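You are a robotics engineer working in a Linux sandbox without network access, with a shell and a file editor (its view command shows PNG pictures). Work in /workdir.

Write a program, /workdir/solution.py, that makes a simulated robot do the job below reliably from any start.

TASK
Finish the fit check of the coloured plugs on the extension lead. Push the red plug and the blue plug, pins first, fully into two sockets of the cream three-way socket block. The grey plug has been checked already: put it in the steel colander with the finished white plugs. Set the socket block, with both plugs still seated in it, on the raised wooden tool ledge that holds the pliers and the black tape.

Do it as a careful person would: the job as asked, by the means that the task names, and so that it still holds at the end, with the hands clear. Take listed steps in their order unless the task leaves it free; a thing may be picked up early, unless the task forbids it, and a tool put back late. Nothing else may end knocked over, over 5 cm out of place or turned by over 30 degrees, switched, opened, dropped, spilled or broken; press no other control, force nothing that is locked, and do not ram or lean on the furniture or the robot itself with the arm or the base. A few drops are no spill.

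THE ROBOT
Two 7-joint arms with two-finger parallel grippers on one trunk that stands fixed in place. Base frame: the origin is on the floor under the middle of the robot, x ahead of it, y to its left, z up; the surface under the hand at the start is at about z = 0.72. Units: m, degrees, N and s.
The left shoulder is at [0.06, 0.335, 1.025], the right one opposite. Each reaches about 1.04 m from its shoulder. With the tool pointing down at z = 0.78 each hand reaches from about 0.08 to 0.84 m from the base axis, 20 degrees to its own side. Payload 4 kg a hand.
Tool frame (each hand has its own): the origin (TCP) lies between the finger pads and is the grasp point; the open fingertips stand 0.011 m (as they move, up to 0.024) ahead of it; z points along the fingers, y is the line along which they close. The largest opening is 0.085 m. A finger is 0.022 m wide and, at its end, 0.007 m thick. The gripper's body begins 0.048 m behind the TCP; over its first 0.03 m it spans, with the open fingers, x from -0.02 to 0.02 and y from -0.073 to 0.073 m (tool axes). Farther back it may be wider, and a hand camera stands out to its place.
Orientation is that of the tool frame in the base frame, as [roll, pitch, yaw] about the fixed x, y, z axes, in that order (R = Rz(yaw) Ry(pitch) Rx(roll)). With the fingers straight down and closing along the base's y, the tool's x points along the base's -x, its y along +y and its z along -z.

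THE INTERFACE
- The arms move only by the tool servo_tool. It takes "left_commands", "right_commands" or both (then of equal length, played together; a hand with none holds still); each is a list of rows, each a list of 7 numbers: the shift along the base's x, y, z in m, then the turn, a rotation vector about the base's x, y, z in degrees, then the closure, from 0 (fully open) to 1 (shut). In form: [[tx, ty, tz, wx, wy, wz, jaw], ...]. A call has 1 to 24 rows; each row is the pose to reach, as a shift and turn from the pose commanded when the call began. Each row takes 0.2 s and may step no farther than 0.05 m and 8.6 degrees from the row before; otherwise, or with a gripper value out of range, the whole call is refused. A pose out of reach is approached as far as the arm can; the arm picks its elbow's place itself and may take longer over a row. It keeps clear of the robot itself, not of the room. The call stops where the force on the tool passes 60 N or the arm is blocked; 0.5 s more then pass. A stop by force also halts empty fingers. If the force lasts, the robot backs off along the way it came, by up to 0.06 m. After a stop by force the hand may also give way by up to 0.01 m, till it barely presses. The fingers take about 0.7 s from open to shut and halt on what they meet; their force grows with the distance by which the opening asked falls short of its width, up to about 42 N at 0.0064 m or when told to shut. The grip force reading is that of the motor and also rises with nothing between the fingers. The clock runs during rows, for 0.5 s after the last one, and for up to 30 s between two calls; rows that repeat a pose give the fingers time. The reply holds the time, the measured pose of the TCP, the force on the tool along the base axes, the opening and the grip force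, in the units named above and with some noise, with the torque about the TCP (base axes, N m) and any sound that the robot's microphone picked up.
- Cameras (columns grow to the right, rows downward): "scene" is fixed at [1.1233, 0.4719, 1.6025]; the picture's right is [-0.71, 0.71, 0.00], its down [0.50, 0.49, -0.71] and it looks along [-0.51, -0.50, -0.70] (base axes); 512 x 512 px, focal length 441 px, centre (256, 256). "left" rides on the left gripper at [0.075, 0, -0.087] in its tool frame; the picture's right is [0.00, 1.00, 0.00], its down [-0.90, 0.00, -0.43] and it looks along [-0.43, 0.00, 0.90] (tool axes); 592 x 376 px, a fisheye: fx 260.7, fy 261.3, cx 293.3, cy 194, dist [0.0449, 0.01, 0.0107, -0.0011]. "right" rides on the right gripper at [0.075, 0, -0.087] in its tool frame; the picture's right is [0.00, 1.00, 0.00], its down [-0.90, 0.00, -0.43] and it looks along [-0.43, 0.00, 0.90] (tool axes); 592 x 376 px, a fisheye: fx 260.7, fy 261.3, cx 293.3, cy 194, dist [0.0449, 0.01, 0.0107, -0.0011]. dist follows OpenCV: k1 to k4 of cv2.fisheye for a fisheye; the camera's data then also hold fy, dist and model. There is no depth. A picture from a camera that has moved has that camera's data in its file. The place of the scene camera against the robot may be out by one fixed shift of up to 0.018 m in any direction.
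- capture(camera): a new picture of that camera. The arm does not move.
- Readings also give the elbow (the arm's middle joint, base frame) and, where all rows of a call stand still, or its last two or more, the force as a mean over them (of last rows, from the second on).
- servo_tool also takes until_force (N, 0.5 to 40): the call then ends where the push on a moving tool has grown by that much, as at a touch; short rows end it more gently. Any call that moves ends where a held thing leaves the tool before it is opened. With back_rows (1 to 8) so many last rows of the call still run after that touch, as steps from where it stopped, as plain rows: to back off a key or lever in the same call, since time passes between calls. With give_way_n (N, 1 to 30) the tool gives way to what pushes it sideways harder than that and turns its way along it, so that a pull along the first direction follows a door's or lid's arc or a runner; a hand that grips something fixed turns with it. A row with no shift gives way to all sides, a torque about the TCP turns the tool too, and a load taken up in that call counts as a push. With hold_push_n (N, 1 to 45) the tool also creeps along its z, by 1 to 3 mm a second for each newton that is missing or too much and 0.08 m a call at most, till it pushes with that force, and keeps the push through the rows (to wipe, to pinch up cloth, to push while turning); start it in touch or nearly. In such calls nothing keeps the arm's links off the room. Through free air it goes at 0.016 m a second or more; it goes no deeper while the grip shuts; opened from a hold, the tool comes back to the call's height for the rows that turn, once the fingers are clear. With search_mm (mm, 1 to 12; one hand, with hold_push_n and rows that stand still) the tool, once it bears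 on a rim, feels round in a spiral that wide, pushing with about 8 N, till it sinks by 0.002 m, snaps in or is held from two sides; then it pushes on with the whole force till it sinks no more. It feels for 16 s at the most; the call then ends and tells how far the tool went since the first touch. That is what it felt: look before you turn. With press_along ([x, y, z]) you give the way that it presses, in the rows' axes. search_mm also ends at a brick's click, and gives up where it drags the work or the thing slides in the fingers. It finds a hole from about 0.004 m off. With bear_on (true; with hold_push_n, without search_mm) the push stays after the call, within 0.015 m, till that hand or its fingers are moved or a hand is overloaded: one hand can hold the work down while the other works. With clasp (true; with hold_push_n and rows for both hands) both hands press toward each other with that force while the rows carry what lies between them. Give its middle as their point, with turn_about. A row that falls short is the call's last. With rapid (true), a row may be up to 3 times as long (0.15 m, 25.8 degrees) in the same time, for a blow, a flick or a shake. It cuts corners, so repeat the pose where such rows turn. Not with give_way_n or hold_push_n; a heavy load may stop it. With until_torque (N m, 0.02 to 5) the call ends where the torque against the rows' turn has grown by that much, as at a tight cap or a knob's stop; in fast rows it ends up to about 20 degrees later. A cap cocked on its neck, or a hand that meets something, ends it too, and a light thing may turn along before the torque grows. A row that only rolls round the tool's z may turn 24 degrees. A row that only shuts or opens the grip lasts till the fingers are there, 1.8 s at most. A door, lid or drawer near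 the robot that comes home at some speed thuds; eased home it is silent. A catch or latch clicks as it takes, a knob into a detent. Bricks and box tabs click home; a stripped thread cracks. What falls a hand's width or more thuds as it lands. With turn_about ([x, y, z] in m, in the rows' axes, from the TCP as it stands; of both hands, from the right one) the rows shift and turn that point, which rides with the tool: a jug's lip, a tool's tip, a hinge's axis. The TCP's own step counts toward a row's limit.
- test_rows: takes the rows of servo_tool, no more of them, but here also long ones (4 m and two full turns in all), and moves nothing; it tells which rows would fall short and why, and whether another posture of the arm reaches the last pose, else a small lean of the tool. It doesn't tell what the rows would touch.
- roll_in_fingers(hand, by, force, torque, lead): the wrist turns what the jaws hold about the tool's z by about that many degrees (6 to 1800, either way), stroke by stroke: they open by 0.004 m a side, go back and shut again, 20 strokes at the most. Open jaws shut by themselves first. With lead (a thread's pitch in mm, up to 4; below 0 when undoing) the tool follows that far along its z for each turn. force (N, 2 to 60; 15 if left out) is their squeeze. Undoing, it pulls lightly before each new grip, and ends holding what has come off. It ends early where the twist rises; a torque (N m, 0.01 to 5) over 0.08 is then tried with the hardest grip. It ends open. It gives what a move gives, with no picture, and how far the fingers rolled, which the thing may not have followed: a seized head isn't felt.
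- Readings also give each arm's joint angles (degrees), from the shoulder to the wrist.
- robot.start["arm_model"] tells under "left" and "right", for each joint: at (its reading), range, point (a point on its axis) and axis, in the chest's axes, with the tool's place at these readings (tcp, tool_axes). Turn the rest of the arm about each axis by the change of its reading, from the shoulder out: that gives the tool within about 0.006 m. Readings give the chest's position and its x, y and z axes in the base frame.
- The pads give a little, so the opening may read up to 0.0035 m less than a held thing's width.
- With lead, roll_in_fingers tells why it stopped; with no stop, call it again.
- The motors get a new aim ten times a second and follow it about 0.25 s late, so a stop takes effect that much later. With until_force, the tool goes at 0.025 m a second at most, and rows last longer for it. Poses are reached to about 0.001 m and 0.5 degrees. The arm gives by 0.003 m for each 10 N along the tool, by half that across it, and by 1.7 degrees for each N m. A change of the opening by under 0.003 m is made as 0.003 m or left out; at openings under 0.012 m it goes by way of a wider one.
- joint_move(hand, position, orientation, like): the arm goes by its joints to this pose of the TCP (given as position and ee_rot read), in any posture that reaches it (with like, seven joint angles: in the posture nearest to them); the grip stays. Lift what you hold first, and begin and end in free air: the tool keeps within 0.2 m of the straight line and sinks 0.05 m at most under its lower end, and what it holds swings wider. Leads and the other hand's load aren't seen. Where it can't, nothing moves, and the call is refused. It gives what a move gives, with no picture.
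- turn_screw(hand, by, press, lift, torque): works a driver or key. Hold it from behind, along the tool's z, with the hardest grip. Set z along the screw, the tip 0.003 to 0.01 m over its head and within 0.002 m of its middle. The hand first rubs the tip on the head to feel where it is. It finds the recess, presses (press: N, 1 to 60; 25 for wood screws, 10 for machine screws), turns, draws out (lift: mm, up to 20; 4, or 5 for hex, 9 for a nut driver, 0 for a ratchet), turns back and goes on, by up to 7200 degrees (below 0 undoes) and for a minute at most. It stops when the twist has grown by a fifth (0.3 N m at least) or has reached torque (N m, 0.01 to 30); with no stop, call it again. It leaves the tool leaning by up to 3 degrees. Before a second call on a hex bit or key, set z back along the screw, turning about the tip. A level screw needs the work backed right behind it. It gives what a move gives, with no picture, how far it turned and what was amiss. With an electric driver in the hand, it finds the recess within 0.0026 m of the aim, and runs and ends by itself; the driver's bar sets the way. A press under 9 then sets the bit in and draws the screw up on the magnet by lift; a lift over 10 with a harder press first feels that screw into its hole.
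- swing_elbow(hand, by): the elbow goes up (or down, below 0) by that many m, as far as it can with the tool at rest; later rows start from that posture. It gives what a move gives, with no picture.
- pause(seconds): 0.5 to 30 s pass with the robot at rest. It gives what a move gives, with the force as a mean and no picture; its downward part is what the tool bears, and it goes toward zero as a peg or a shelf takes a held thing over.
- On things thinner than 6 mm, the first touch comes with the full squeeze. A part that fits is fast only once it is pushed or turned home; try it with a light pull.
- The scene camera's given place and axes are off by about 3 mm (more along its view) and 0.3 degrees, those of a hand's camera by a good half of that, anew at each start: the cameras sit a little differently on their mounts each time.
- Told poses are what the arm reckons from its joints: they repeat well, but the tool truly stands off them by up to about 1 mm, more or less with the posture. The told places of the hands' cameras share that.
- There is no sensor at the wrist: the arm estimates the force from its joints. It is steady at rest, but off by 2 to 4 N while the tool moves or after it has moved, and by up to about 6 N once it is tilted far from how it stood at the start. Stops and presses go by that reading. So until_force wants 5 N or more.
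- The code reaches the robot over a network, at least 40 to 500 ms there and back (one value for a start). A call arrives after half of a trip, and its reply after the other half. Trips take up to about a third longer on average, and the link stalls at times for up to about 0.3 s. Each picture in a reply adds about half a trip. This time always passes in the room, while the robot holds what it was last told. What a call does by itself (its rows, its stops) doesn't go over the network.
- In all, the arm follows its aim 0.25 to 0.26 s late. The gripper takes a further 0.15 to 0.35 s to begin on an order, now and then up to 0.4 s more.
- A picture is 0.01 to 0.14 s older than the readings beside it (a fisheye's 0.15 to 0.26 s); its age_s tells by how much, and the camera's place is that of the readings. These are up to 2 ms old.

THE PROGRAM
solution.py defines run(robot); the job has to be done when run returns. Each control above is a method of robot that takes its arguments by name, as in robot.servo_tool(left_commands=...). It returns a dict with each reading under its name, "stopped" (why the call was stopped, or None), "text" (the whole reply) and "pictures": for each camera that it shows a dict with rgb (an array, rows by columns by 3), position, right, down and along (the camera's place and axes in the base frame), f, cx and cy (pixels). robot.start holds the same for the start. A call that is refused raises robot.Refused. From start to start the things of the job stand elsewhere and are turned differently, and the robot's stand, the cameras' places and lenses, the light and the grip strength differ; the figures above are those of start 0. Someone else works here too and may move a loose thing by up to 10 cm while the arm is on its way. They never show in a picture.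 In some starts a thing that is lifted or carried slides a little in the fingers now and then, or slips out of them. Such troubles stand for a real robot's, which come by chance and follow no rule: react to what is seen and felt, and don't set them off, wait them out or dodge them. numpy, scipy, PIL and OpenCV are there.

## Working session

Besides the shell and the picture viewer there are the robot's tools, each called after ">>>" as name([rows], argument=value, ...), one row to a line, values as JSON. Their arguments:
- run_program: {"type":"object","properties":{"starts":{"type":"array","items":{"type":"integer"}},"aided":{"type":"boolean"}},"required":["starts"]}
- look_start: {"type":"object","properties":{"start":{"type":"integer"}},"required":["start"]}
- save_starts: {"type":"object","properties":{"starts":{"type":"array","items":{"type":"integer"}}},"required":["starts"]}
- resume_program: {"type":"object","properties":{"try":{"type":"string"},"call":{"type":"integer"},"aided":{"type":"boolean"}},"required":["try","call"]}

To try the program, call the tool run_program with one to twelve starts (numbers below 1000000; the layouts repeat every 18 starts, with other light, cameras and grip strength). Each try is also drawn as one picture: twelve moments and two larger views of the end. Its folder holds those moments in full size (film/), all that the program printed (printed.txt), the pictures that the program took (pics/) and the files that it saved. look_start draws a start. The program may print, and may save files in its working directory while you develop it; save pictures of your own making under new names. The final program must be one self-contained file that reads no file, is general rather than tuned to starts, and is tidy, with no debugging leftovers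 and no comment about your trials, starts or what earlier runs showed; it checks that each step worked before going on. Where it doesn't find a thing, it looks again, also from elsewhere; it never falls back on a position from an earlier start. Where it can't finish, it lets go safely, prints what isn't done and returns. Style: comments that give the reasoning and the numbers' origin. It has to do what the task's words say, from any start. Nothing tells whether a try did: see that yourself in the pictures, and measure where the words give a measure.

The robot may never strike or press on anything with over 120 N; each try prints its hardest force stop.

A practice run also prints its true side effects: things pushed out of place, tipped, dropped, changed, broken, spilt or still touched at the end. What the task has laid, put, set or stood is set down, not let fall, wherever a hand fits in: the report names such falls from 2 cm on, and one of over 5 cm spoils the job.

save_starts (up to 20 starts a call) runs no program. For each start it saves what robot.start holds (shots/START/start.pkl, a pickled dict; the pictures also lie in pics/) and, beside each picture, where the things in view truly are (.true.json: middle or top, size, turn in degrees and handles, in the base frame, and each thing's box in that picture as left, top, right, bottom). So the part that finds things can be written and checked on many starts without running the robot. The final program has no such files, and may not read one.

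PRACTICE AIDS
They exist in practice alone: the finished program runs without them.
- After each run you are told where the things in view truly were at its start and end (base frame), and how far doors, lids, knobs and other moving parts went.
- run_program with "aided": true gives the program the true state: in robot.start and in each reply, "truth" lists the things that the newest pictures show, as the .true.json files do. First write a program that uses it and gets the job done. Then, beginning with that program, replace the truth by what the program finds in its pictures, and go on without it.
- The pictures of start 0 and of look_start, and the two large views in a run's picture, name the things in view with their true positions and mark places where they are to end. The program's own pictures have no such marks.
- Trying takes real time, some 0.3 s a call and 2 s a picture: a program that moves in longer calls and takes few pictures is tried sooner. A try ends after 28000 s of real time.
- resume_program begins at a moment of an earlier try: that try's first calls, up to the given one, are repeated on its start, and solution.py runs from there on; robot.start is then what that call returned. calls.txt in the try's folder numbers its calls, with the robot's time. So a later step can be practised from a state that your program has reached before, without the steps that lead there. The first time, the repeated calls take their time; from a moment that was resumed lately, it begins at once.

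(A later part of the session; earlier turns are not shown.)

View /workdir/pics/m.png

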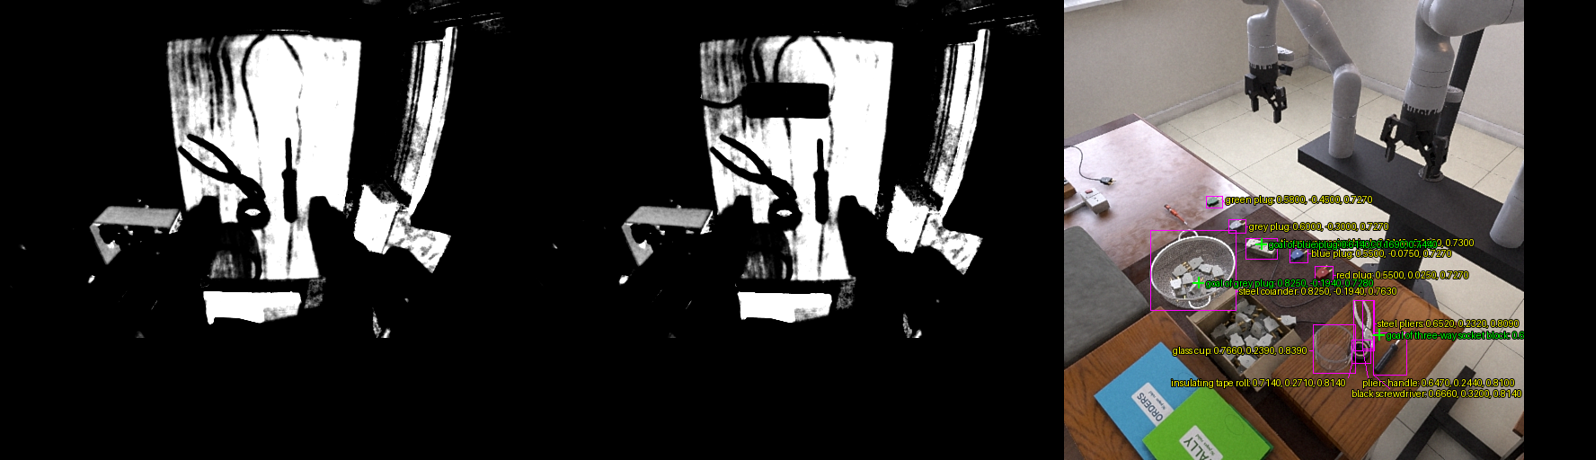

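```bash
cd /workdir && ls && cat build.sh && wc -l src/* && cat src/a_head.py
```

```text
build.sh
dev
layouts.txt
pics
runs
shots
solution.py
src
src_v0
src_v1
start0
#!/bin/sh
cd /workdir
if [ "$1" = final ]; then cat src/a_head.py src/b_vision.py src/c_motion.py src/d_job.py > solution.py
else cat src/a_head.py src/b_vision.py src/c_motion.py src/d_job.py src/z_dev.py $2 > solution.py; fi
python3 -c "import ast;ast.parse(open('solution.py').read())" && wc -l solution.py
  142 src/a_head.py
  346 src/b_vision.py
  182 src/c_motion.py
  541 src/d_job.py
   47 src/z_dev.py
 1258 total
"""Fit check of two plugs on an extension lead.

The plugs lie flat but have to go in pins down, and the desk is too far out for
one hand to turn them so. The left hand therefore lifts a plug by its sides and
passes it to the right one, which takes it from the tail and pushes it straight
down. The right hand then lays the grey plug in the colander, and the left one
sets the block on the ledge.

Everything is found with the hand cameras, heights are confirmed by touch, and
each thing is looked at again just before it is gripped, as it may have been
moved. Lengths are in m, angles in degrees, forces in N, all in the base frame.
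"""
from collections import Counter
from dataclasses import dataclass, replace
from functools import partial

import cv2
import numpy as np
from scipy.spatial.transform import Rotation

UP = np.array([0.0, 0.0, 1.0])
DESK = 0.72                        # from the task

# Sizes of the things, measured in close-ups from the hand cameras and in the grip.
PLUG_THICK, PLUG_WIDE = 0.015, 0.0285
PLUG_FRONT, PLUG_TAIL = 0.010, -0.027     # along the pins, from the middle of the wide part
PIN_LONG, PIN_RADIUS, PIN_OFFSET = 0.0173, 0.002, 0.0095
BLOCK_LONG, BLOCK_WIDE, BLOCK_HIGH = 0.089, 0.037, 0.021
SOCKET_PITCH = 0.028               # each socket's two holes lie across the block
SEATED_HIGH = BLOCK_HIGH + PLUG_FRONT - PLUG_TAIL
LEAD_THICK = 0.005
COLANDER_RADIUS, COLANDER_HIGH = 0.106, 0.085
LEDGE_WIDE, LEDGE_HIGH = 0.228, 0.085

# The outer sockets leave room for the fingers. The block's x points to its lead; the red
# plug catches in the socket at that end and the blue one at the other, else they sit loose.
SOCKETS = {"red": SOCKET_PITCH, "blue": -SOCKET_PITCH}

# Outlines seen from above, anticlockwise, in each thing's own axes. Of the ledge only
# the front part is used, and its place is the middle of its front edge.
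_side = [(PLUG_FRONT, 0.014), (-0.0105, 0.0137), (-0.018, 0.009), (PLUG_TAIL, 0.0095)]
_ring = np.radians(np.arange(0, 360, 10))
PLUG_OUTLINE = np.array(_side + [(x, -y) for x, y in _side[::-1]] + _side[:1])
BLOCK_OUTLINE = np.multiply([(1, 1), (-1, 1), (-1, -1), (1, -1), (1, 1)],
                            [BLOCK_LONG / 2, BLOCK_WIDE / 2])
LEDGE_FRONT = np.multiply([(1, 1), (0, 1), (0, -1), (1, -1)], [0.11, LEDGE_WIDE / 2])
COLANDER_OUTLINE = COLANDER_RADIUS * np.c_[np.cos(_ring), np.sin(_ring)]
HOLES = np.array([(i * SOCKET_PITCH, j * PIN_OFFSET) for i in (-1, 0, 1) for j in (-1, 1)])
SCREWS = np.array([(-SOCKET_PITCH / 2, 0.0), (SOCKET_PITCH / 2, 0.0)])

# Colours are (log R/G, log B/G, mean log brightness), which the exposure only shifts.
# The desk mat serves as the grey card: pictures are shifted till it has this colour.
MAT_COLOUR = np.array([0.24, -0.10, 4.4])


class Trouble(Exception):
    """A step did not work out; the message says what was seen or felt."""


# --------------------------------------------------------------------------- geometry

def heading(angle):
    """Level unit vector(s) at this angle from the base's x."""
    a = np.radians(angle)
    return np.stack([np.cos(a), np.sin(a), np.zeros_like(a)], -1)


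def bearing(vector):
    return float(np.degrees(np.arctan2(vector[1], vector[0])))


def apart(a, b):
    """The level distance between points."""
    return np.linalg.norm((np.asarray(a) - b)[..., :2], axis=-1)


def at_height(point, z):
    return np.array([point[0], point[1], z])


def wrap(angle, near=0.0, period=360.0):
    """The equivalent of an angle that lies closest to `near`."""
    return (angle - near + period / 2) % period - period / 2 + near


def ramp(value, low, high):
    return np.clip((value - low) / (high - low), 0, 1)


def lattice(*axes):
    """All combinations of the given values, as one flat array for each axis."""
    return [values.ravel() for values in np.meshgrid(*axes, indexing="ij")]


@dataclass
class Place:
    """Where a thing stands: the point under its middle, and the way its own x points."""
    point: np.ndarray
    angle: float = 0.0
    score: float = 0.0

    def at(self, along=0.0, across=0.0, height=0.0):
        along, across, height = (np.asarray(v, float)[..., None] for v in (along, across, height))
        return (self.point + along * heading(self.angle) + across * heading(self.angle + 90)
                + height * UP)

    def local(self, points):
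        """How far the points lie along and across from here."""
        return [(points - self.point) @ heading(self.angle + turn) for turn in (0, 90)]

    def gap(self, points, long, wide):
        """How far the points keep from a rectangle of this size at this place."""
        along, across = self.local(points)
        return np.maximum(np.abs(along) - long / 2, np.abs(across) - wide / 2).min()

    def rated(self, rate):
        return float(rate(lambda *where: self.at(*where)[None])[0])

    def near(self, other, distance, angle):
        return (apart(self.point, other.point) < distance
                and abs(wrap(self.angle - other.angle)) < angle)


@dataclass
class Grid:
    """A raster over the desk or ledge, on which pictures are laid out as seen from above."""
    low: tuple
    high: tuple
    cell: float = 0.003
    floor: float = DESK

    def points(self, height=0.0):
        xs, ys = (np.arange(a, b, self.cell) for a, b in zip(self.low, self.high))
        return np.stack(np.broadcast_arrays(xs[:, None], ys[None, :], self.floor + height), -1)

    @staticmethod
    def around(point, reach):
        return Grid(point[:2] - reach, point[:2] + reach, floor=point[2])


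WORKSPACE = Grid((0.3, -0.6), (0.85, 0.35))      # what the hands reach of the desk
```

```bash
cd /workdir && cat src/b_vision.py
```

```text
# --------------------------------------------------------------------------- seeing

class View:
    """One hand camera picture, and how much each of its pixels looks like each material."""

    def __init__(self, picture, mat=None):
        """`mat` is the colour that the mat had in this camera's last picture, if any."""
        self.origin = np.float32(picture["position"])
        self.axes = np.float32([picture[k] for k in ("right", "down", "along")])
        self.focal = np.float32([picture["f"], picture["fy"]])
        self.centre = np.float32([picture["cx"], picture["cy"]])
        self.dist = np.float32([*picture["dist"][::-1], 1.0])
        # The offset of 6 grey levels keeps grain in dark parts from passing as colour.
        logs = np.log(cv2.GaussianBlur(picture["rgb"].astype(np.float32), (0, 0), 0.6) + 6)
        self.colour = np.dstack([logs[..., 0] - logs[..., 1], logs[..., 2] - logs[..., 1],
                                 logs.mean(2)])
        # The hand's own fingers come into the picture about 25 rows under its centre.
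        self.clear = np.ones(logs.shape[:2], np.float32)
        self.clear[int(self.centre[1]) + 25:] = 0
        # A camera's colour cast is steady; only its exposure follows what it sees.
        if mat is None:
            self.mat = self.mat_colour(MAT_COLOUR, (0.16, 0.10, 0.06))
        else:
            self.mat = np.append(mat[:2], self.mat_colour(mat, (0.05,))[2])
        self.colour += np.float32(MAT_COLOUR - self.mat)

    def pixels(self, points):
        """OpenCV's fisheye model."""
        seen = (np.float32(points) - self.origin) @ self.axes.T
        radius = np.hypot(seen[..., 0], seen[..., 1]) + 1e-9
        angle = np.arctan2(radius, seen[..., 2])
        spread = angle * np.polyval(self.dist, angle ** 2)
        return self.centre + self.focal * seen[..., :2] * (spread / radius)[..., None]

    def sample(self, image, points):
        """The image's values at an array of points in the room; 0 outside the picture."""
        points = np.asarray(points)
        where = self.pixels(points.reshape(-1, points.shape[-2], 3)).astype(np.float32)
        values = cv2.remap(image, where[..., 0], where[..., 1], cv2.INTER_LINEAR)
        return values.reshape(points.shape[:-1] + image.shape[2:])

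    def mat_colour(self, expected, spreads):
        """The commonest colour on the desk among those near the mat's expected one."""
        points = Grid((0.4, -0.4), (0.8, 0.2), 0.004).points()
        blurred = cv2.GaussianBlur(self.colour, (0, 0), 1.5)
        colours = self.sample(blurred, points)[self.sample(self.clear, points) > 0.99]
        found = expected
        for spread in spreads:
            near = colours[(np.linalg.norm(colours[:, :2] - found[:2], axis=1) < spread)
                           & (np.abs(colours[:, 2] - found[2]) < 0.65)]
            if len(near) < 500:
                return expected
            found = np.median(near, axis=0)
        return found

    def like(self, material):
        """0 to 1 for each pixel. The limits lie midway between the materials' colours."""
        red, blue, light = np.moveaxis(self.colour, 2, 0)
        light = light - MAT_COLOUR[2]

        def near(r, b, low, high):
            return 1 - ramp(np.hypot(red - r, blue - b), low, high)

        if material == "red":           # wood and the orange tester are short of blue too
            share = ramp(red + 0.8 * np.minimum(blue, 0), 0.4, 0.7)
        elif material == "blue":
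            share = ramp(blue - red, 0.1, 0.45) * ramp(blue, 0.0, 0.2)
        elif material == "green":
            share = ramp(-red, 0.05, 0.25) * ramp(-red - blue, 0.1, 0.3)
        elif material == "grey":
            share = near(0.02, 0.02, 0.11, 0.2) * ramp(light, 0.15, 0.4)
        elif material == "cream":
            share = near(0.06, -0.12, 0.2, 0.3) * ramp(light, 0.25, 0.55)
        elif material == "steel":
            share = near(0.06, -0.08, 0.14, 0.24) * ramp(light, 0.0, 0.3)
        elif material == "brass":
            share = ramp(-blue, 0.2, 0.45) * (1 - ramp(red, 0.35, 0.5))
        elif material == "lead":        # told only from the things that it may lie on
            share = near(0.15, -0.07, 0.2, 0.35) * (1 - ramp(light, 0.1, 0.35))
        elif material == "wood":        # the ledge's, which is yellower than the desk's
            share = ramp(-blue, 0.25, 0.45) * ramp(-blue - red, -0.05, 0.1)
        else:
            share = near(*MAT_COLOUR[:2], 0.08, 0.16) * (1 - ramp(np.abs(light), 0.35, 0.6))
        return share.astype(np.float32)


def best_place(rate, start, shift, turn, steps=3, rounds=4):
    """Search ever finer grids of shifts and turns about `start` for the best rating.

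    rate(spread) gives a rating for each candidate, where spread(along, across, height)
    turns points in the thing's axes into an array of candidates by points by 3.
    """
    best = start
    for _ in range(rounds):
        shifts = np.linspace(-shift, shift, 2 * steps + 1)
        turns = np.linspace(-turn, turn, 2 * max(2, int(turn / 10)) + 1) if turn else [0.0]
        dx, dy, angle = lattice(shifts, shifts, turns)
        angle = angle + best.angle
        middle = best.point + np.c_[dx, dy, 0 * dx]
        ahead, left = heading(angle), heading(angle + 90)

        def spread(along, across, height):
            return (middle[:, None] + along[:, None] * ahead[:, None]
                    + across[:, None] * left[:, None] + np.asarray(height)[..., None] * UP)

        ratings = rate(spread)
        i = int(np.argmax(ratings))
        best = Place(middle[i], float(wrap(angle[i])), float(ratings[i]))
        shift, turn = 1.2 * shift / steps, min(turn / 2, 10)
    return best


def scan(view, rate):
    """The best of all places, 8 mm apart, within 0.3 m of the point under the camera."""
    return best_place(rate, Place(at_height(view.origin, DESK)), 0.3, 0, steps=38, rounds=1)


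def best_of(places, least):
    return max((p for p in places if p.score > least), key=lambda p: p.score, default=None)


def outline_rating(view, mask, outline, high, gaps):
    """Rates a prism's place: its top is to lie on the mask, its surroundings off it.

    Side faces may be lit or shaded, so they count for neither: beyond an edge that
    faces the camera, the surroundings are taken at the prism's foot.
    """
    points, normals = [], []
    for a, b in zip(outline, outline[1:]):
        length = np.linalg.norm(b - a)
        count = max(1, round(length / (2 * gaps[-1])))
        points += [a + (b - a) * (k + 0.5) / count for k in range(count)]
        normals += [np.array([b[1] - a[1], a[0] - b[0]]) / length] * count
    points, normals = np.array(points), np.array(normals)
    inner = np.vstack([points - gap * normals for gap in gaps])
    outer = np.vstack([points + gap * normals for gap in gaps])

    def rate(spread):
        top, around = spread(*inner.T, high), spread(*outer.T, high)
        facing = np.sum((around - top) * (view.origin - around), -1) > 0
        around[..., 2] -= high * facing
        return view.sample(mask, top).mean(1) - view.sample(mask, around).mean(1)

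    return rate


def blobs(view, mask, grid, height, size, most):
    """The points under the strongest blobs of about this radius at this height."""
    points = grid.points(height)
    plan = view.sample(mask, points)
    # Wide patches, such as the floor and glare, are taken out lest their corners count.
    wide = np.ones((int(3 * size / grid.cell) | 1,) * 2, np.uint8)
    plan = cv2.morphologyEx(plan, cv2.MORPH_TOPHAT, wide)
    strength = (cv2.GaussianBlur(plan, (0, 0), 0.6 * size / grid.cell)
                - cv2.GaussianBlur(plan, (0, 0), 1.6 * size / grid.cell))
    found = []
    while len(found) < most and strength.max() > 0.12:
        peak = points[np.unravel_index(np.argmax(strength), strength.shape)]
        found.append(peak - height * UP)
        strength[apart(points, peak) < 2 * size] = 0
    return found


def find_plug(view, name, grid):
    """A plug of this colour that lies flat on the desk (its x along the pins), or None."""
    mask, brass = view.like(name), view.like("brass")
    body = outline_rating(view, mask, PLUG_OUTLINE, PLUG_THICK, (0.001, 0.0025))
    along, across = lattice(PLUG_FRONT + np.array([0.006, 0.010, 0.014]), [-PIN_OFFSET, PIN_OFFSET])

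    def pins(spread):
        on, between = (view.sample(brass, spread(along, across * k, PLUG_THICK / 2)).mean(1)
                       for k in (1.0, 0.2))
        return on - between

    found = []
    for point in blobs(view, mask, grid, PLUG_THICK, 0.015, 10 if name == "grey" else 3):
        place = best_place(lambda spread: body(spread) + 0.15 * pins(spread),
                           Place(point), 0.012, 180, steps=4, rounds=2)
        found.append(best_place(body, place, 0.002, 5, rounds=3))
    if name == "grey":      # steel tools and white plugs share its hue, so more is asked
        return best_of([p for p in found if 0.4 < whiteness(view, p) < 0.8], 0.62)
    return best_of(found, 0.45)


def whiteness(view, plug):
    """About 0.6 for the grey plug and 0.95 for a white one, which is lighter and less blue."""
    face = plug.at(*lattice([-0.008, 0, 0.006], [-0.008, 0.008], [PLUG_THICK]))
    _, blue, light = np.median(view.sample(view.colour, face), axis=0)
    return light - MAT_COLOUR[2] - 2.0 * blue


def darkness(view):
    """How much darker than its bright surroundings a small spot is, from 0 to 1."""
    light = view.colour[..., 2]
    kernel = cv2.getStructuringElement(cv2.MORPH_ELLIPSE, (19, 19))
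    closed = cv2.morphologyEx(light, cv2.MORPH_CLOSE, kernel)
    return ((1 - np.exp(light - closed)) * ramp(closed - MAT_COLOUR[2], 0.1, 0.4)).astype("f4")


def holes_rating(view, holes):
    """Rates a block's place: dark within each round hole, light just outside of it."""
    dark = darkness(view)
    ring = heading(np.arange(0, 360, 45.0))[:, :2]
    inner = np.vstack([hole + 0.0016 * ring for hole in holes])
    # A flat slot joins each hole on its inner side, so only the outer half is ringed.
    arc = heading(np.arange(-10, 191, 25.0))[:, :2]
    outer = np.vstack([hole + 0.0032 * arc * [1, np.sign(hole[1])] for hole in holes])
    return lambda spread: (view.sample(dark, spread(*inner.T, BLOCK_HIGH)).mean(1)
                           - view.sample(dark, spread(*outer.T, BLOCK_HIGH)).mean(1))


def standing_rating(view, name):
    """Rates a block's place by the colour seen where this plug stands if it is seated."""
    mask = view.like(name)
    inside = lattice(SOCKETS[name] + np.array([-0.005, 0.005]), [-0.007, 0.007],
                     np.linspace(BLOCK_HIGH + 0.004, SEATED_HIGH - 0.003, 4))
    return lambda spread: view.sample(mask, spread(*inside)).mean(1)


def find_block(view, grid, seated):
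    """The socket block with these plugs in it, or None. Empty, it may be either way round."""
    mask = view.like("cream")
    for name in seated:     # a seated plug hides the block and its surroundings alike
        mask = np.maximum(mask, 0.6 * view.like(name))
    body = outline_rating(view, mask, BLOCK_OUTLINE, BLOCK_HIGH, (0.002, 0.004))
    taken = [SOCKETS[name] for name in seated]
    holes = holes_rating(view, HOLES[~np.isin(HOLES[:, 0], taken)])
    plugs = [standing_rating(view, name) for name in seated]

    def shape(spread):
        return body(spread) + 0.3 * sum(rate(spread) for rate in plugs)

    seeds = blobs(view, mask, grid, BLOCK_HIGH, 0.022, 8)
    for name in seated:
        seeds += blobs(view, view.like(name), grid, SEATED_HIGH - 0.015, 0.012, 1)
    rough = [best_place(shape, Place(seed), 0.03, 180 if seated else 90, steps=5, rounds=2)
             for seed in seeds]
    return best_of([best_place(lambda spread: shape(spread) + holes(spread), place, 0.005, 6, 4)
                    for place in rough if place.score > 0.4], 0.95)


def lead_on_top(view, name, place, seated):
    """The points where the lead lies on a plug, or on the block clear of its seated plugs."""
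    spots = np.transpose(lattice(np.arange(-42, 43) * 0.001, np.arange(-16, 17) * 0.001))
    along, across = spots.T
    if name == "block":
        high, marks = BLOCK_HIGH, [(HOLES, 0.0055), (SCREWS, 0.004)]
        plain = np.all([np.abs(along - SOCKETS[plug]) > 0.04 for plug in seated], axis=0)
    else:
        high, marks = PLUG_THICK, [(np.zeros((1, 2)), 0.0045)]       # a screw in its middle
        plain = (np.abs(along + 0.008) < 0.015) & (np.abs(across) < 0.006 + 0.005 * (along > -0.008))
    for centres, radius in marks:
        plain = plain & (apart(spots[:, None], centres).min(1) > radius)
    points = place.at(along, across, high)
    covered = points[plain & (view.sample(view.like("lead"), points) > 0.6)]
    return covered if len(covered) >= 15 else covered[:0]


def came_along(before, after, block, lift):
    """Whether the block rose by `lift` between two views, rather than staying."""
    points = block.at(*lattice(np.arange(-0.05, 0.05, 0.001), np.arange(-0.025, 0.025, 0.001),
                               [BLOCK_HIGH]))
    points = points[before.sample(before.clear, points) > 0.99]
    was = before.sample(before.like("cream"), points)
    stayed, rose = (np.abs(after.sample(after.like("cream"), points + z * UP) - was).mean()
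                    for z in (0, lift))
    return rose < stayed


def lead_mark(view, block, end):
    """How dark the middle of this end face (+1 or -1) is against the rest of it."""
    across, heights = np.linspace(-0.013, 0.013, 27), np.linspace(0.005, 0.011, 4)
    face = block.at(end * BLOCK_LONG / 2, across[:, None], heights[None, :])
    profile = view.sample(view.colour[..., 2], face).mean(1)
    return np.percentile(profile, 80) - profile[np.abs(across) < 0.007].min()


def pin_to_hole(view, block, name, hand):
    """The level shift that takes a plug, standing on the block beside its socket, over it.

    The camera sees the nearer pin and the nearer holes side by side in one plane, so
    its own errors cancel. `hand` is the place of the TCP, its x toward the camera.
    """
    row = np.sign(heading(hand.angle) @ heading(block.angle + 90)) * PIN_OFFSET
    holes = holes_rating(view, np.array([(SOCKETS[name], row), (0.0, row)]))
    block = best_place(holes, block, 0.005, 0, steps=10, rounds=3)

    # Only the pin is yellow; its edge is sharper in brightness. Its tip is a half sphere.
    edge = PIN_RADIUS * np.vstack([heading(np.linspace(-90, 90, 7))[:, :2], [(-1, 1), (-1, -1)]])

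    def rate(spread):
        inside, outside = (view.sample(view.colour, spread(*(k * edge.T), PIN_RADIUS))
                           for k in (0.55, 1.45))
        step = outside - inside
        return (step[..., 1] + 0.5 * np.minimum(step[..., 2], 0.3)).mean(1)

    expected = Place(at_height(hand.at(PIN_OFFSET), DESK + BLOCK_HIGH), hand.angle)
    pin = best_place(rate, expected, 0.005, 0, steps=10, rounds=3)
    if block.score < 0.2 or pin.score < 0.15:
        return None
    return block.at(SOCKETS[name], row, BLOCK_HIGH) - pin.point


def find_colander(view):
    """The middle of the colander, or None. Its sharp rim tells it from glare on the desk."""
    steel, light = cv2.GaussianBlur(view.like("steel"), (0, 0), 1.5), view.colour[..., 2].copy()

    def rate(spread):
        def rings(image, *radii):
            points = np.vstack([COLANDER_OUTLINE * radius for radius in radii])
            return view.sample(image, spread(*points.T, COLANDER_HIGH))

        rim = np.clip(rings(light, 0.98) - rings(light, 1.05), -0.5, 0.5)
        return rings(steel, 0.97, 0.85, 0.6).mean(1) - rings(steel, 1.06, 1.15).mean(1) + rim.mean(1)

    return best_of([best_place(rate, scan(view, rate), 0.01, 0)], 0.72)


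def find_ledge(view):
    """The top of the raised wooden ledge (its x away from the robot), or None."""
    wood = cv2.GaussianBlur(view.like("wood") * view.clear, (0, 0), 1.5)
    top = outline_rating(view, wood, LEDGE_FRONT, LEDGE_HIGH, (0.002, 0.005, 0.010))
    foot = best_place(top, scan(view, top), 0.01, 4)
    return best_of([replace(foot, point=foot.at(height=LEDGE_HIGH))], 0.55)


def free_lane(view, ledge):
    """The middle and half the width of the widest bare strip across the ledge."""
    along = np.arange(0.025, 0.25, 0.002)       # the first 25 mm are its rounded edge
    across = np.arange(-LEDGE_WIDE / 2 + 0.015, BLOCK_LONG / 2 + 0.01, 0.002)
    points = ledge.at(along[:, None], across[None, :])
    # Tools are grey or black; the dark lines of the grain are still short of blue.
    timber = np.float32(view.colour[..., 2] > 3) * ramp(-view.colour[..., 1], 0.25, 0.4)
    taken = cv2.GaussianBlur(view.sample(timber * view.clear, points), (0, 0), 1.0).min(1) < 0.4
    taken[[0, -1]] = True
    room = np.abs(along[:, None] - along[taken]).min(1)
    return along[np.argmax(room)], room.max()


def room_on_mat(view):
    """For each point of the workspace, the radius of the bare mat round it."""
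    bare = view.sample(view.like("mat") * view.clear, WORKSPACE.points())
    bare = cv2.GaussianBlur(bare, (0, 0), 2.0) > 0.45      # blurred so that the lead passes
    return WORKSPACE.cell * cv2.distanceTransform(bare.astype(np.uint8), cv2.DIST_L2, 5)
```

```bash
cd /workdir && cat src/c_motion.py
```

```text
# --------------------------------------------------------------------------- moving

FINGER_WIDE, FINGER_THICK = 0.022, 0.013     # 7 mm thick at its end, 13 mm higher up
WRIST_BACK, WRIST_REACH = 0.31, 0.705        # from the arm model, 20 mm short of full stretch
CLEAR = DESK + 0.15     # TCP height at which a held plug passes over the ledge and colander
TIP_GAP = 0.002         # fingertips over the desk in a grip: deep, yet clear of the arm's error
TOUCH = 7               # the force reading is off by up to 4 N in motion
PUSH = 28               # push fits take up to 24 N, and the reading may be 4 N high


def turned(vector):
    return Rotation.from_rotvec(vector, degrees=True).as_matrix()


def attitude(azimuth, lean=0.0):
    """Tool axes with the camera toward `azimuth` and the fingers down, or leaning that way."""
    upright = np.column_stack([heading(azimuth), heading(azimuth - 90), -UP])
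    return turned(lean * heading(azimuth - 90)) @ upright


def split(axes):
    """Tool axes as the azimuth of an upright hand and the rotation vector that tilts it."""
    hinge = np.cross(-UP, axes[:, 2])
    size = np.linalg.norm(hinge)
    tilt = hinge / (size + 1e-12) * np.degrees(np.arctan2(size, -axes[2, 2]))
    return bearing(turned(-tilt) @ axes[:, 0]), tilt


def fingertips(opening):
    """How far the fingertips stand ahead of the TCP: 11 to 24 mm, as they swing on links."""
    return 0.011 + 0.057 * (np.sqrt(1 - (opening / 0.114 - 0.1) ** 2) - 0.764)


def tcp_for(tips, axes, opening):
    """The TCP that puts the lowest edge of the fingertips level with this point, and over it."""
    return tips + FINGER_WIDE / 2 * abs(axes[2, 0]) * UP - fingertips(opening) * axes[:, 2]


class Arm:
    """One arm. It keeps its commanded pose, as rows are relative to that and not to readings."""

    def __init__(self, robot, side, shoulder, middle, rest, posture):
        """`middle` is the azimuth in the middle of the wrist's range, `rest` is (point,
        azimuth) and `posture` the joint angles there that leave each joint most room."""
        self.robot, self.side, self.shoulder = robot, side, np.array(shoulder)
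        self.middle, self.rest, self.posture = middle, rest, posture
        self.readings = robot.start
        self.jaw, self.azimuth = 0.0, middle
        self.load = None        # the width of what it holds
        self.mat = None         # the mat's colour in its camera
        self.snapped = False    # whether a plug was heard to catch
        self.parked = False
        self.adopt_readings()

    @property
    def width(self):
        return self.readings[f"{self.side}_gripper_width"]

    @property
    def height(self):
        return self.readings[f"{self.side}_position"][2]

    def adopt_readings(self):
        self.point = np.array(self.readings[f"{self.side}_position"])
        angles = self.readings[f"{self.side}_ee_rot"]
        self.axes = Rotation.from_euler("xyz", angles, degrees=True).as_matrix()
        self.azimuth = wrap(split(self.axes)[0], self.azimuth)

    def reaches(self, point, axes):
        return np.linalg.norm(point - WRIST_BACK * axes[:, 2] - self.shoulder) < WRIST_REACH

    def check_load(self):
        if self.load and (self.width < self.load - 0.005 or "left the tool" in self.readings["text"]):
            self.load = None
            raise Trouble(f"a held thing slipped out near the {self.side} hand")

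    def look(self):
        view = View(self.robot.capture(camera=self.side)["pictures"][self.side], self.mat)
        self.mat = view.mat
        return view

    def play(self, poses, **options):
        """Run one call of (point, axes) rows; False if it ended at a touch or fell short."""
        rows = [np.r_[point - self.point,
                      Rotation.from_matrix(axes @ self.axes.T).as_rotvec(degrees=True),
                      self.jaw].tolist() for point, axes in poses]
        self.readings = self.robot.servo_tool(**{f"{self.side}_commands": rows}, **options)
        self.parked = False
        self.snapped |= any(line.startswith("heard") and "snap" in line
                            for line in self.readings["text"].splitlines())
        stopped = self.readings["stopped"]
        whole = not stopped and "out of reach" not in self.readings["text"]
        for _, axes in poses:
            self.azimuth = wrap(split(axes)[0], self.azimuth)
        if whole and "hold_push_n" not in options:
            self.point, self.axes = poses[-1]
        else:
            self.adopt_readings()
        self.check_load()
        if stopped and not options:
            raise Trouble(f"the {self.side} arm was stopped: {stopped}")
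        return whole

    def move(self, point=None, axes=None, step=0.04, **options):
        """Go straight to a pose, turning the way round that keeps the wrist in its range."""
        start, azimuth, tilt = self.point, self.azimuth, split(self.axes)[1]
        shift = np.zeros(3) if point is None else point - start
        goal, goal_tilt = split(self.axes if axes is None else axes)
        goal = wrap(goal, azimuth)
        if abs(goal - self.middle) > 200:
            goal = wrap(goal, self.middle)
        turn, tip = goal - azimuth, goal_tilt - tilt
        count = 1 + int(max(np.linalg.norm(shift) / step, (abs(turn) + np.linalg.norm(tip)) / 8.2))
        poses = [(start + k * shift, turned(tilt + k * tip) @ attitude(azimuth + k * turn))
                 for k in np.arange(1, count + 1) / count]
        return all(self.play(poses[i:i + 24], **options) for i in range(0, count, 24))

    def rise(self, by):
        self.move(self.point + by * UP)

    def travel(self, point, axes=None):
        """Go to a pose by way of a height that clears everything on the desk."""
        if apart(point, self.point) > 0.03:
            if self.point[2] < CLEAR - 0.02:
                self.move(at_height(self.point, CLEAR))
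            if point[2] < CLEAR:
                self.move(at_height(point, CLEAR), axes)
        return self.move(point, axes)

    def lower(self, z, force=TOUCH, step=0.003):
        """Go straight down, to this height at most; True if something stopped the hand."""
        return not self.move(at_height(self.point, z), step=step, until_force=force)

    def aim_fingers(self, opening):
        """Set the opening that the fingers take on during the next move."""
        self.jaw = float(np.clip(1 - opening / 0.085, 0, 1))

    def open(self, opening):
        self.load = None
        self.aim_fingers(opening)
        self.play([(self.point, self.axes)] * 2)

    def shut(self):
        self.aim_fingers(0)
        self.play([(self.point, self.axes)] * 3)
        return self.width

    def grip(self, point, axes, width, opening, slack):
        """Go down to a pose and shut; True if the fingers then hold a thing of this width."""
        self.move(point + 0.026 * UP, axes)
        if self.lower(point[2], step=0.005):
            if self.height > point[2] + LEAD_THICK + 0.001:
                return False
            self.rise(0.0015)       # a finger only stood on the lead
        if self.shut() > width + 0.002:     # the lead is caught too, so grip above it
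            self.open(opening)
            self.move(point + LEAD_THICK * UP - (TIP_GAP - 0.0005) * UP)
            self.shut()
        if -0.0025 < self.width - width < slack:
            self.load = width
        else:
            self.open(opening)
        return self.load is not None

    def park(self):
        """Rise, and go by the joints to the rest pose, which also unwinds the wrist."""
        if self.parked:
            return
        if self.point[2] < DESK + 0.2:
            self.move(at_height(self.point, DESK + 0.22))
        point, azimuth = self.rest
        try:
            self.readings = self.robot.joint_move(hand=self.side, position=point, like=self.posture,
                                                  orientation=[180, 0, azimuth])
            self.azimuth = azimuth
            self.adopt_readings()
            self.check_load()
        except self.robot.Refused:
            self.move(np.array(point), attitude(azimuth))
        self.parked = True
```

```bash
cd /workdir && sed -n 1,330p src/d_job.py
```

```text
# --------------------------------------------------------------------------- the job

HOVER = 0.062           # fingertips then pass just over a seated plug
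SPARE = 0.0055          # opening to spare on each side of a plug; pictures are good to 3 mm
IN_LEFT = fingertips(PLUG_WIDE) + TIP_GAP - PLUG_THICK / 2     # a plug's middle ahead of the TCP
IN_RIGHT = fingertips(PLUG_THICK) + 0.007      # its front face: the fingers stay 7 mm back
PIN_REACH = IN_RIGHT + PIN_LONG

# The plug changes hands low over the middle of the desk, its pins 38 degrees off plumb:
# that shares the quarter turn between the wrists and keeps both hands off the desk.
MEETING = np.array([0.52, -0.07, DESK + 0.11])
GIVING = attitude(135, -52)
TAKING = GIVING[:, [1, 2, 0]]

# Places of the right hand from which its camera covers the desk, the first one best.
LOOKOUTS = [(0.56, -0.2), (0.46, -0.05), (0.46, -0.38), (0.66, -0.05), (0.68, -0.35)]
LOOKOUT_HEIGHT = DESK + 0.28


def title(name):
    return "socket block" if name == "block" else f"{name} plug"


def half_turns(angle, near):
    """The angle or its opposite, whichever lies nearer."""
    return wrap(angle, near, 180)


class Job:
    def __init__(self, robot):
        self.left = Arm(robot, "left", (0.06, 0.335, 1.025), 315,
                        ([0.5, 0.25, LOOKOUT_HEIGHT], 180), [10, 25, -15, 85, 6, 72, 165])
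        self.right = Arm(robot, "right", (0.06, -0.335, 1.025), 20,
                         ([0.5, -0.3, LOOKOUT_HEIGHT], 0), [5, 25, -5, 85, 3, 70, -5])
        self.places = {}        # what lies on the desk, as last seen
        self.mat_room = None
        self.seated = []        # plugs that stand in the block
        self.loose = Counter()  # how often each plug failed to catch
        self.lead_known = False
        self.lane = None        # the free place on the ledge
        self.finished = set()

    def open_steps(self):
        """What is still to do, in the task's order, as (words, step)."""
        steps = [(set(SOCKETS), "seat the red and blue plugs", self.seat_plug),
                 ({"grey"}, "put the grey plug in the colander", self.put_grey_away),
                 ({"block"}, "set the socket block on the ledge", self.shelve_block)]
        return [(words, step) for names, words, step in steps if names - self.finished]

    def other(self, arm):
        return self.left if arm is self.right else self.right

    # ---- finding things

    def find(self, view, name, grid):
        if name != "block":
            return find_plug(view, name, grid)
        block = find_block(view, grid, self.seated)
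        if block and not self.seated and name in self.places:
            block.angle = half_turns(block.angle, self.places[name].angle)
        return block

    def survey(self, *needed):
        """Find afresh all that lies on the desk, from more places till the needed are seen."""
        names = [name for name in ("block", "red", "blue", "grey", "green")
                 if name not in self.seated and name not in self.finished]
        found = {}
        self.left.park()
        for i, point in enumerate(LOOKOUTS):
            self.right.travel(at_height(point, LOOKOUT_HEIGHT), attitude(0))
            view = self.right.look()
            if i == 0:
                self.mat_room = room_on_mat(view)
            for name in names:
                place = found.get(name) or self.find(view, name, WORKSPACE)
                if place:
                    found[name] = place
            if all(name in found for name in needed):
                self.places = found
                return
        raise Trouble("cannot see the " + " or the ".join(title(n) for n in needed if n not in found))

    def close_in(self, arm, name, pose):
        """Hover over a thing, following it till it is seen where it was expected.

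        pose(place) gives the hand's point and axes. Returns the last view.
        """
        for _ in range(4):
            expected = self.places[name]
            arm.travel(*pose(expected))
            view = arm.look()
            seen = self.find(view, name, Grid.around(expected.point, 0.14))
            if seen is None:
                self.survey(name)
                self.other(arm).park()
                continue
            self.places[name] = seen
            if seen.near(expected, 0.015, 15):
                return view
        raise Trouble(f"cannot get a steady look at the {title(name)}")

    def look_from_both_sides(self, arm, name):
        """Place a plug and the block to half a millimetre: turned round, the camera errs
        the other way."""
        axes, sights = arm.axes, {name: [], "block": []}
        for side in (turned(180 * UP) @ axes, axes):
            arm.move(axes=side)
            view = arm.look()
            for thing, places in sights.items():
                places.append(self.find(view, thing, Grid.around(self.places[name].point, 0.12)))
        for thing, (first, second) in sights.items():
            if first and second and apart(first.point, second.point) < 0.012:
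                self.places[thing] = replace(second, point=(first.point + second.point) / 2)

    def room(self, name, hand, opening):
        """The least gap between the other things and fingers that are lowered at this place."""
        def fingers(wide, thick):
            offsets = opening / 2 + np.linspace(0, thick, 4)
            return hand.at(*lattice(np.linspace(-wide / 2, wide / 2, 5), np.r_[offsets, -offsets], [0]))

        low = fingers(FINGER_WIDE, FINGER_THICK)
        high = fingers(0.04, 0.03)      # the knuckles, level with the tail of a seated plug
        gaps = [0.05]
        for other, place in self.places.items():
            if other == "block" != name:
                gaps.append(place.gap(low, BLOCK_LONG, BLOCK_WIDE))
                gaps += [replace(place, point=place.at(SOCKETS[plug])).gap(high, PLUG_THICK, PLUG_WIDE)
                         for plug in self.seated]
            elif other != name:
                gaps.append(place.gap(low, -2 * PLUG_TAIL, PLUG_WIDE))
        return min(gaps)

    def free_spot(self, near, radius):
        """The nearest point that both hands reach and that has this much bare mat round it."""
        points = WORKSPACE.points()
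        room = self.mat_room.copy()
        for arm in (self.left, self.right):
            room[apart(points, arm.shoulder) > WRIST_REACH - 0.04] = -1
        usable = points[room >= min(radius, room.max())]
        return usable[np.argmin(apart(usable, near))]

    # ---- handling things

    def pick(self, arm, name, attitudes):
        """Grip a thing across its width, in the first of attitudes(place) that is in reach.

        Returns by how much the grip is higher than usual.
        """
        width, spare = (BLOCK_WIDE, 0.009) if name == "block" else (PLUG_WIDE, SPARE)
        opening = width + 2 * spare
        shifts = ([(along * 0.001, 0) for along in (0, -14, 14, -28, 28)] if name == "block"
                  else [(0, across * 0.001) for across in sorted(range(-4, 5), key=abs)])

        def pose(place, height=TIP_GAP + HOVER, along=0.0, across=0.0):
            for axes in attitudes(place):
                if arm.reaches(tcp_for(place.point, axes, width), axes):
                    return tcp_for(place.at(along, across, height), axes, width), axes
            raise Trouble(f"the {title(name)} is out of the {arm.side} hand's reach")

        def gap(shift):
            place = self.places[name]
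            room = self.room(name, replace(place, point=place.at(*shift)), opening)
            return min(room, spare - abs(shift[1]), 0.004)

        self.other(arm).park()
        for attempt in range(4):
            self.uncover(arm, name, pose, opening)
            if name != "block" and gap((0, 0)) < 0.004:
                self.look_from_both_sides(arm, name)
            usable = [shift for shift in sorted(shifts, key=gap, reverse=True) if gap(shift) >= 0]
            if not usable:
                raise Trouble(f"there is no room for the fingers beside the {title(name)}")
            point, axes = pose(self.places[name], TIP_GAP, *usable[attempt % len(usable)])
            # When nothing else helps, the lead is gripped along with the block.
            slack = LEAD_THICK if name == "block" and attempt == 3 else 0.0025
            if arm.grip(point, axes, width, opening, slack):
                if name != "block":
                    del self.places[name]
                return arm.point[2] - point[2]
            arm.rise(HOVER)
        raise Trouble(f"the fingers find no clean grip on the {title(name)}")

    def set_down(self, arm, lowest):
        """Lower what is held till it stands, and let go; `lowest` bounds the fingertips."""
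        if not arm.lower(tcp_for(lowest * UP, arm.axes, arm.load)[2]):
            raise Trouble("nothing took the held thing where it was to be set down")
        arm.open(arm.load + 0.011)

    def put_on_desk(self, arm, spot):
        tips = partial(tcp_for, axes=arm.axes, opening=arm.load)
        arm.move(at_height(arm.point, max(arm.point[2], tips(spot + 0.03 * UP)[2])))
        arm.move(at_height(tips(spot), arm.point[2]))
        self.set_down(arm, DESK - 0.008)
        arm.rise(HOVER)

    def bring_in_reach(self, arm, name, attitudes):
        """Have the other hand move a thing to the middle of the desk if this one cannot reach it."""
        place, helper = self.places[name], self.other(arm)
        if any(arm.reaches(tcp_for(place.point, axes, 0), axes) for axes in attitudes(place)):
            return
        self.pick(helper, name, lambda place: [attitude(half_turns(place.angle, helper.middle))])
        if name != "block":
            helper.move(at_height(helper.point, CLEAR - 0.03))
        self.put_on_desk(helper, self.free_spot(place.point, 0.06 if name == "block" else 0.045))
        self.survey(name)

    # ---- the lead

    def find_lead_end(self):
        """Turn the block's x to its lead, which shows as a dark spot on one end face."""
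        block, marks = self.places["block"], {}
        axes = attitude(half_turns(block.angle + 90, 30))
        for end in (1, -1):
            self.right.travel(block.at(end * 0.13, 0, 0.135) - 0.02 * axes[:, 0], axes)
            view = self.right.look()
            seen = self.find(view, "block", Grid.around(block.point, 0.08))
            if not (seen and seen.near(block, 0.015, 15)):
                raise Trouble("the socket block is no longer where it was")
            marks[end] = lead_mark(view, seen, end)
        if marks[-1] > marks[1]:
            block.angle = wrap(block.angle + 180)
        self.lead_known = True

    def uncover(self, arm, name, pose, opening):
        """Hover over a thing as close_in does, and take the lead off it if it lies there."""
        for lifts_left in range(4, -1, -1):
            arm.aim_fingers(opening)
            view = self.close_in(arm, name, pose)
            covered = lead_on_top(view, name, self.places[name], self.seated)
            if not (len(covered) and lifts_left):
                return
            self.lift_lead(arm, name, covered)

    def lift_lead(self, arm, name, covered):
        """Pinch the lead and carry it sideways off a thing, by a short way and not onto another."""
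        neighbours = apart(covered[:, None], covered) < 0.02
        stretch = covered[neighbours[np.argmax(neighbours.sum(1))]]
        middle = stretch.mean(0)
        across = np.linalg.svd(stretch - middle)[2][1]
        corners = self.places[name].at(*(BLOCK_OUTLINE if name == "block" else PLUG_OUTLINE).T)

        def shift(way):     # 25 mm more than it takes, as the lead springs back
            return way * (((corners - middle) @ way).max() + 0.025)

        def cost(way):
            others = [apart(middle + shift(way), place.point)
                      for other, place in self.places.items() if other != name]
            return np.linalg.norm(shift(way)) - min(others + [0.05])

        axes = attitude(half_turns(bearing(across) + 90, arm.middle))
        point = tcp_for(middle + 0.0007 * UP, axes, 0)
        arm.aim_fingers(0.018)
        arm.move(at_height(point, arm.point[2]), axes)
        arm.move(point + 0.02 * UP)
        if arm.lower(point[2]):
            arm.rise(0.001)
        if 0.001 < arm.shut() < LEAD_THICK + 0.002:
            arm.rise(0.008)
            arm.move(arm.point + shift(min((across, -across), key=cost)), step=0.012)
            arm.lower(point[2])
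        arm.open(0.018)
        arm.rise(0.03)

    # ---- the plugs

    def seat_plug(self):
        """Seat the next of the two plugs."""
        def upright(place):
            return [attitude(place.angle)]

        def above(block):
            return block.at(0, 0, 0.1), attitude(half_turns(block.angle + 90, 30))

        def leeway(name):
            """How far this plug, once seated, would stand from one that is yet to be gripped."""
            socket = self.places["block"].at(SOCKETS[name])
            return min([apart(socket, self.places[other].point)
                        for other in waiting if other != name] + [0.07])

        waiting = [name for name in SOCKETS if name not in self.finished]
        name = next((name for name in waiting if name in self.seated), None)
        if name is None:
            self.survey("block", *waiting)
            self.bring_in_reach(self.right, "block", upright)
            self.uncover(self.right, "block", above, 0.085)
            if not self.lead_known:
                self.find_lead_end()
            name = max(waiting, key=leeway)
            self.bring_in_reach(self.left, name, upright)
            self.hand_over(self.pick(self.left, name, upright))
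            self.insert(name)
        while not self.caught(name):
            self.insert(name)
        self.finished.add(name)

    def hand_over(self, raised):
        """Pass the plug from the left hand, which gripped it `raised` too high, to the right."""
        left, right, pins = self.left, self.right, TAKING[:, 2]
        left.move(at_height(left.point, MEETING[2]))
        if not left.move(MEETING - GIVING @ [PLUG_FRONT, 0, IN_LEFT + raised], GIVING):
            raise Trouble("the left hand did not get to the meeting place")
        point = MEETING - IN_RIGHT * pins
        right.aim_fingers(PLUG_THICK + 0.021)
        if not (right.move(point - 0.06 * pins, TAKING) and right.move(point, step=0.015)):
            raise Trouble("the right hand did not get to the meeting place")
        taken = abs(right.shut() - PLUG_THICK) < 0.003
        if taken:
            right.load = PLUG_THICK
            left.open(0.05)
            left.move(left.point - 0.06 * GIVING[:, 2])
            # Half upright first, so that the move by the joints does not swing the hand low.
            left.move(np.array([0.45, 0.12, DESK + 0.23]), attitude(160, -20))
            left.park()
        else:
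            right.open(PLUG_THICK + 0.021)
            right.move(point - 0.06 * pins)
            raise Trouble("the right hand did not get hold of the plug")

    def over_socket(self, name, block, height, share=1.0):
        """The right hand's pose over a plug's socket, or that share of the way out to it."""
        return block.at(share * SOCKETS[name], 0, height), attitude(half_turns(block.angle + 90, 30))

    def enter_socket(self, name):
        """Try to lower the pins of the plug in the right hand into their holes."""
        right, touching = self.right, BLOCK_HIGH + PIN_REACH
        self.close_in(right, "block", partial(self.over_socket, name, height=touching + 0.04))
        # Standing the pins on the block midway between two sockets tells how far they
        # stick out of the hand, and brings them into the plane of the holes.
        block = self.places["block"]
        point, axes = self.over_socket(name, block, touching, 0.5)
```

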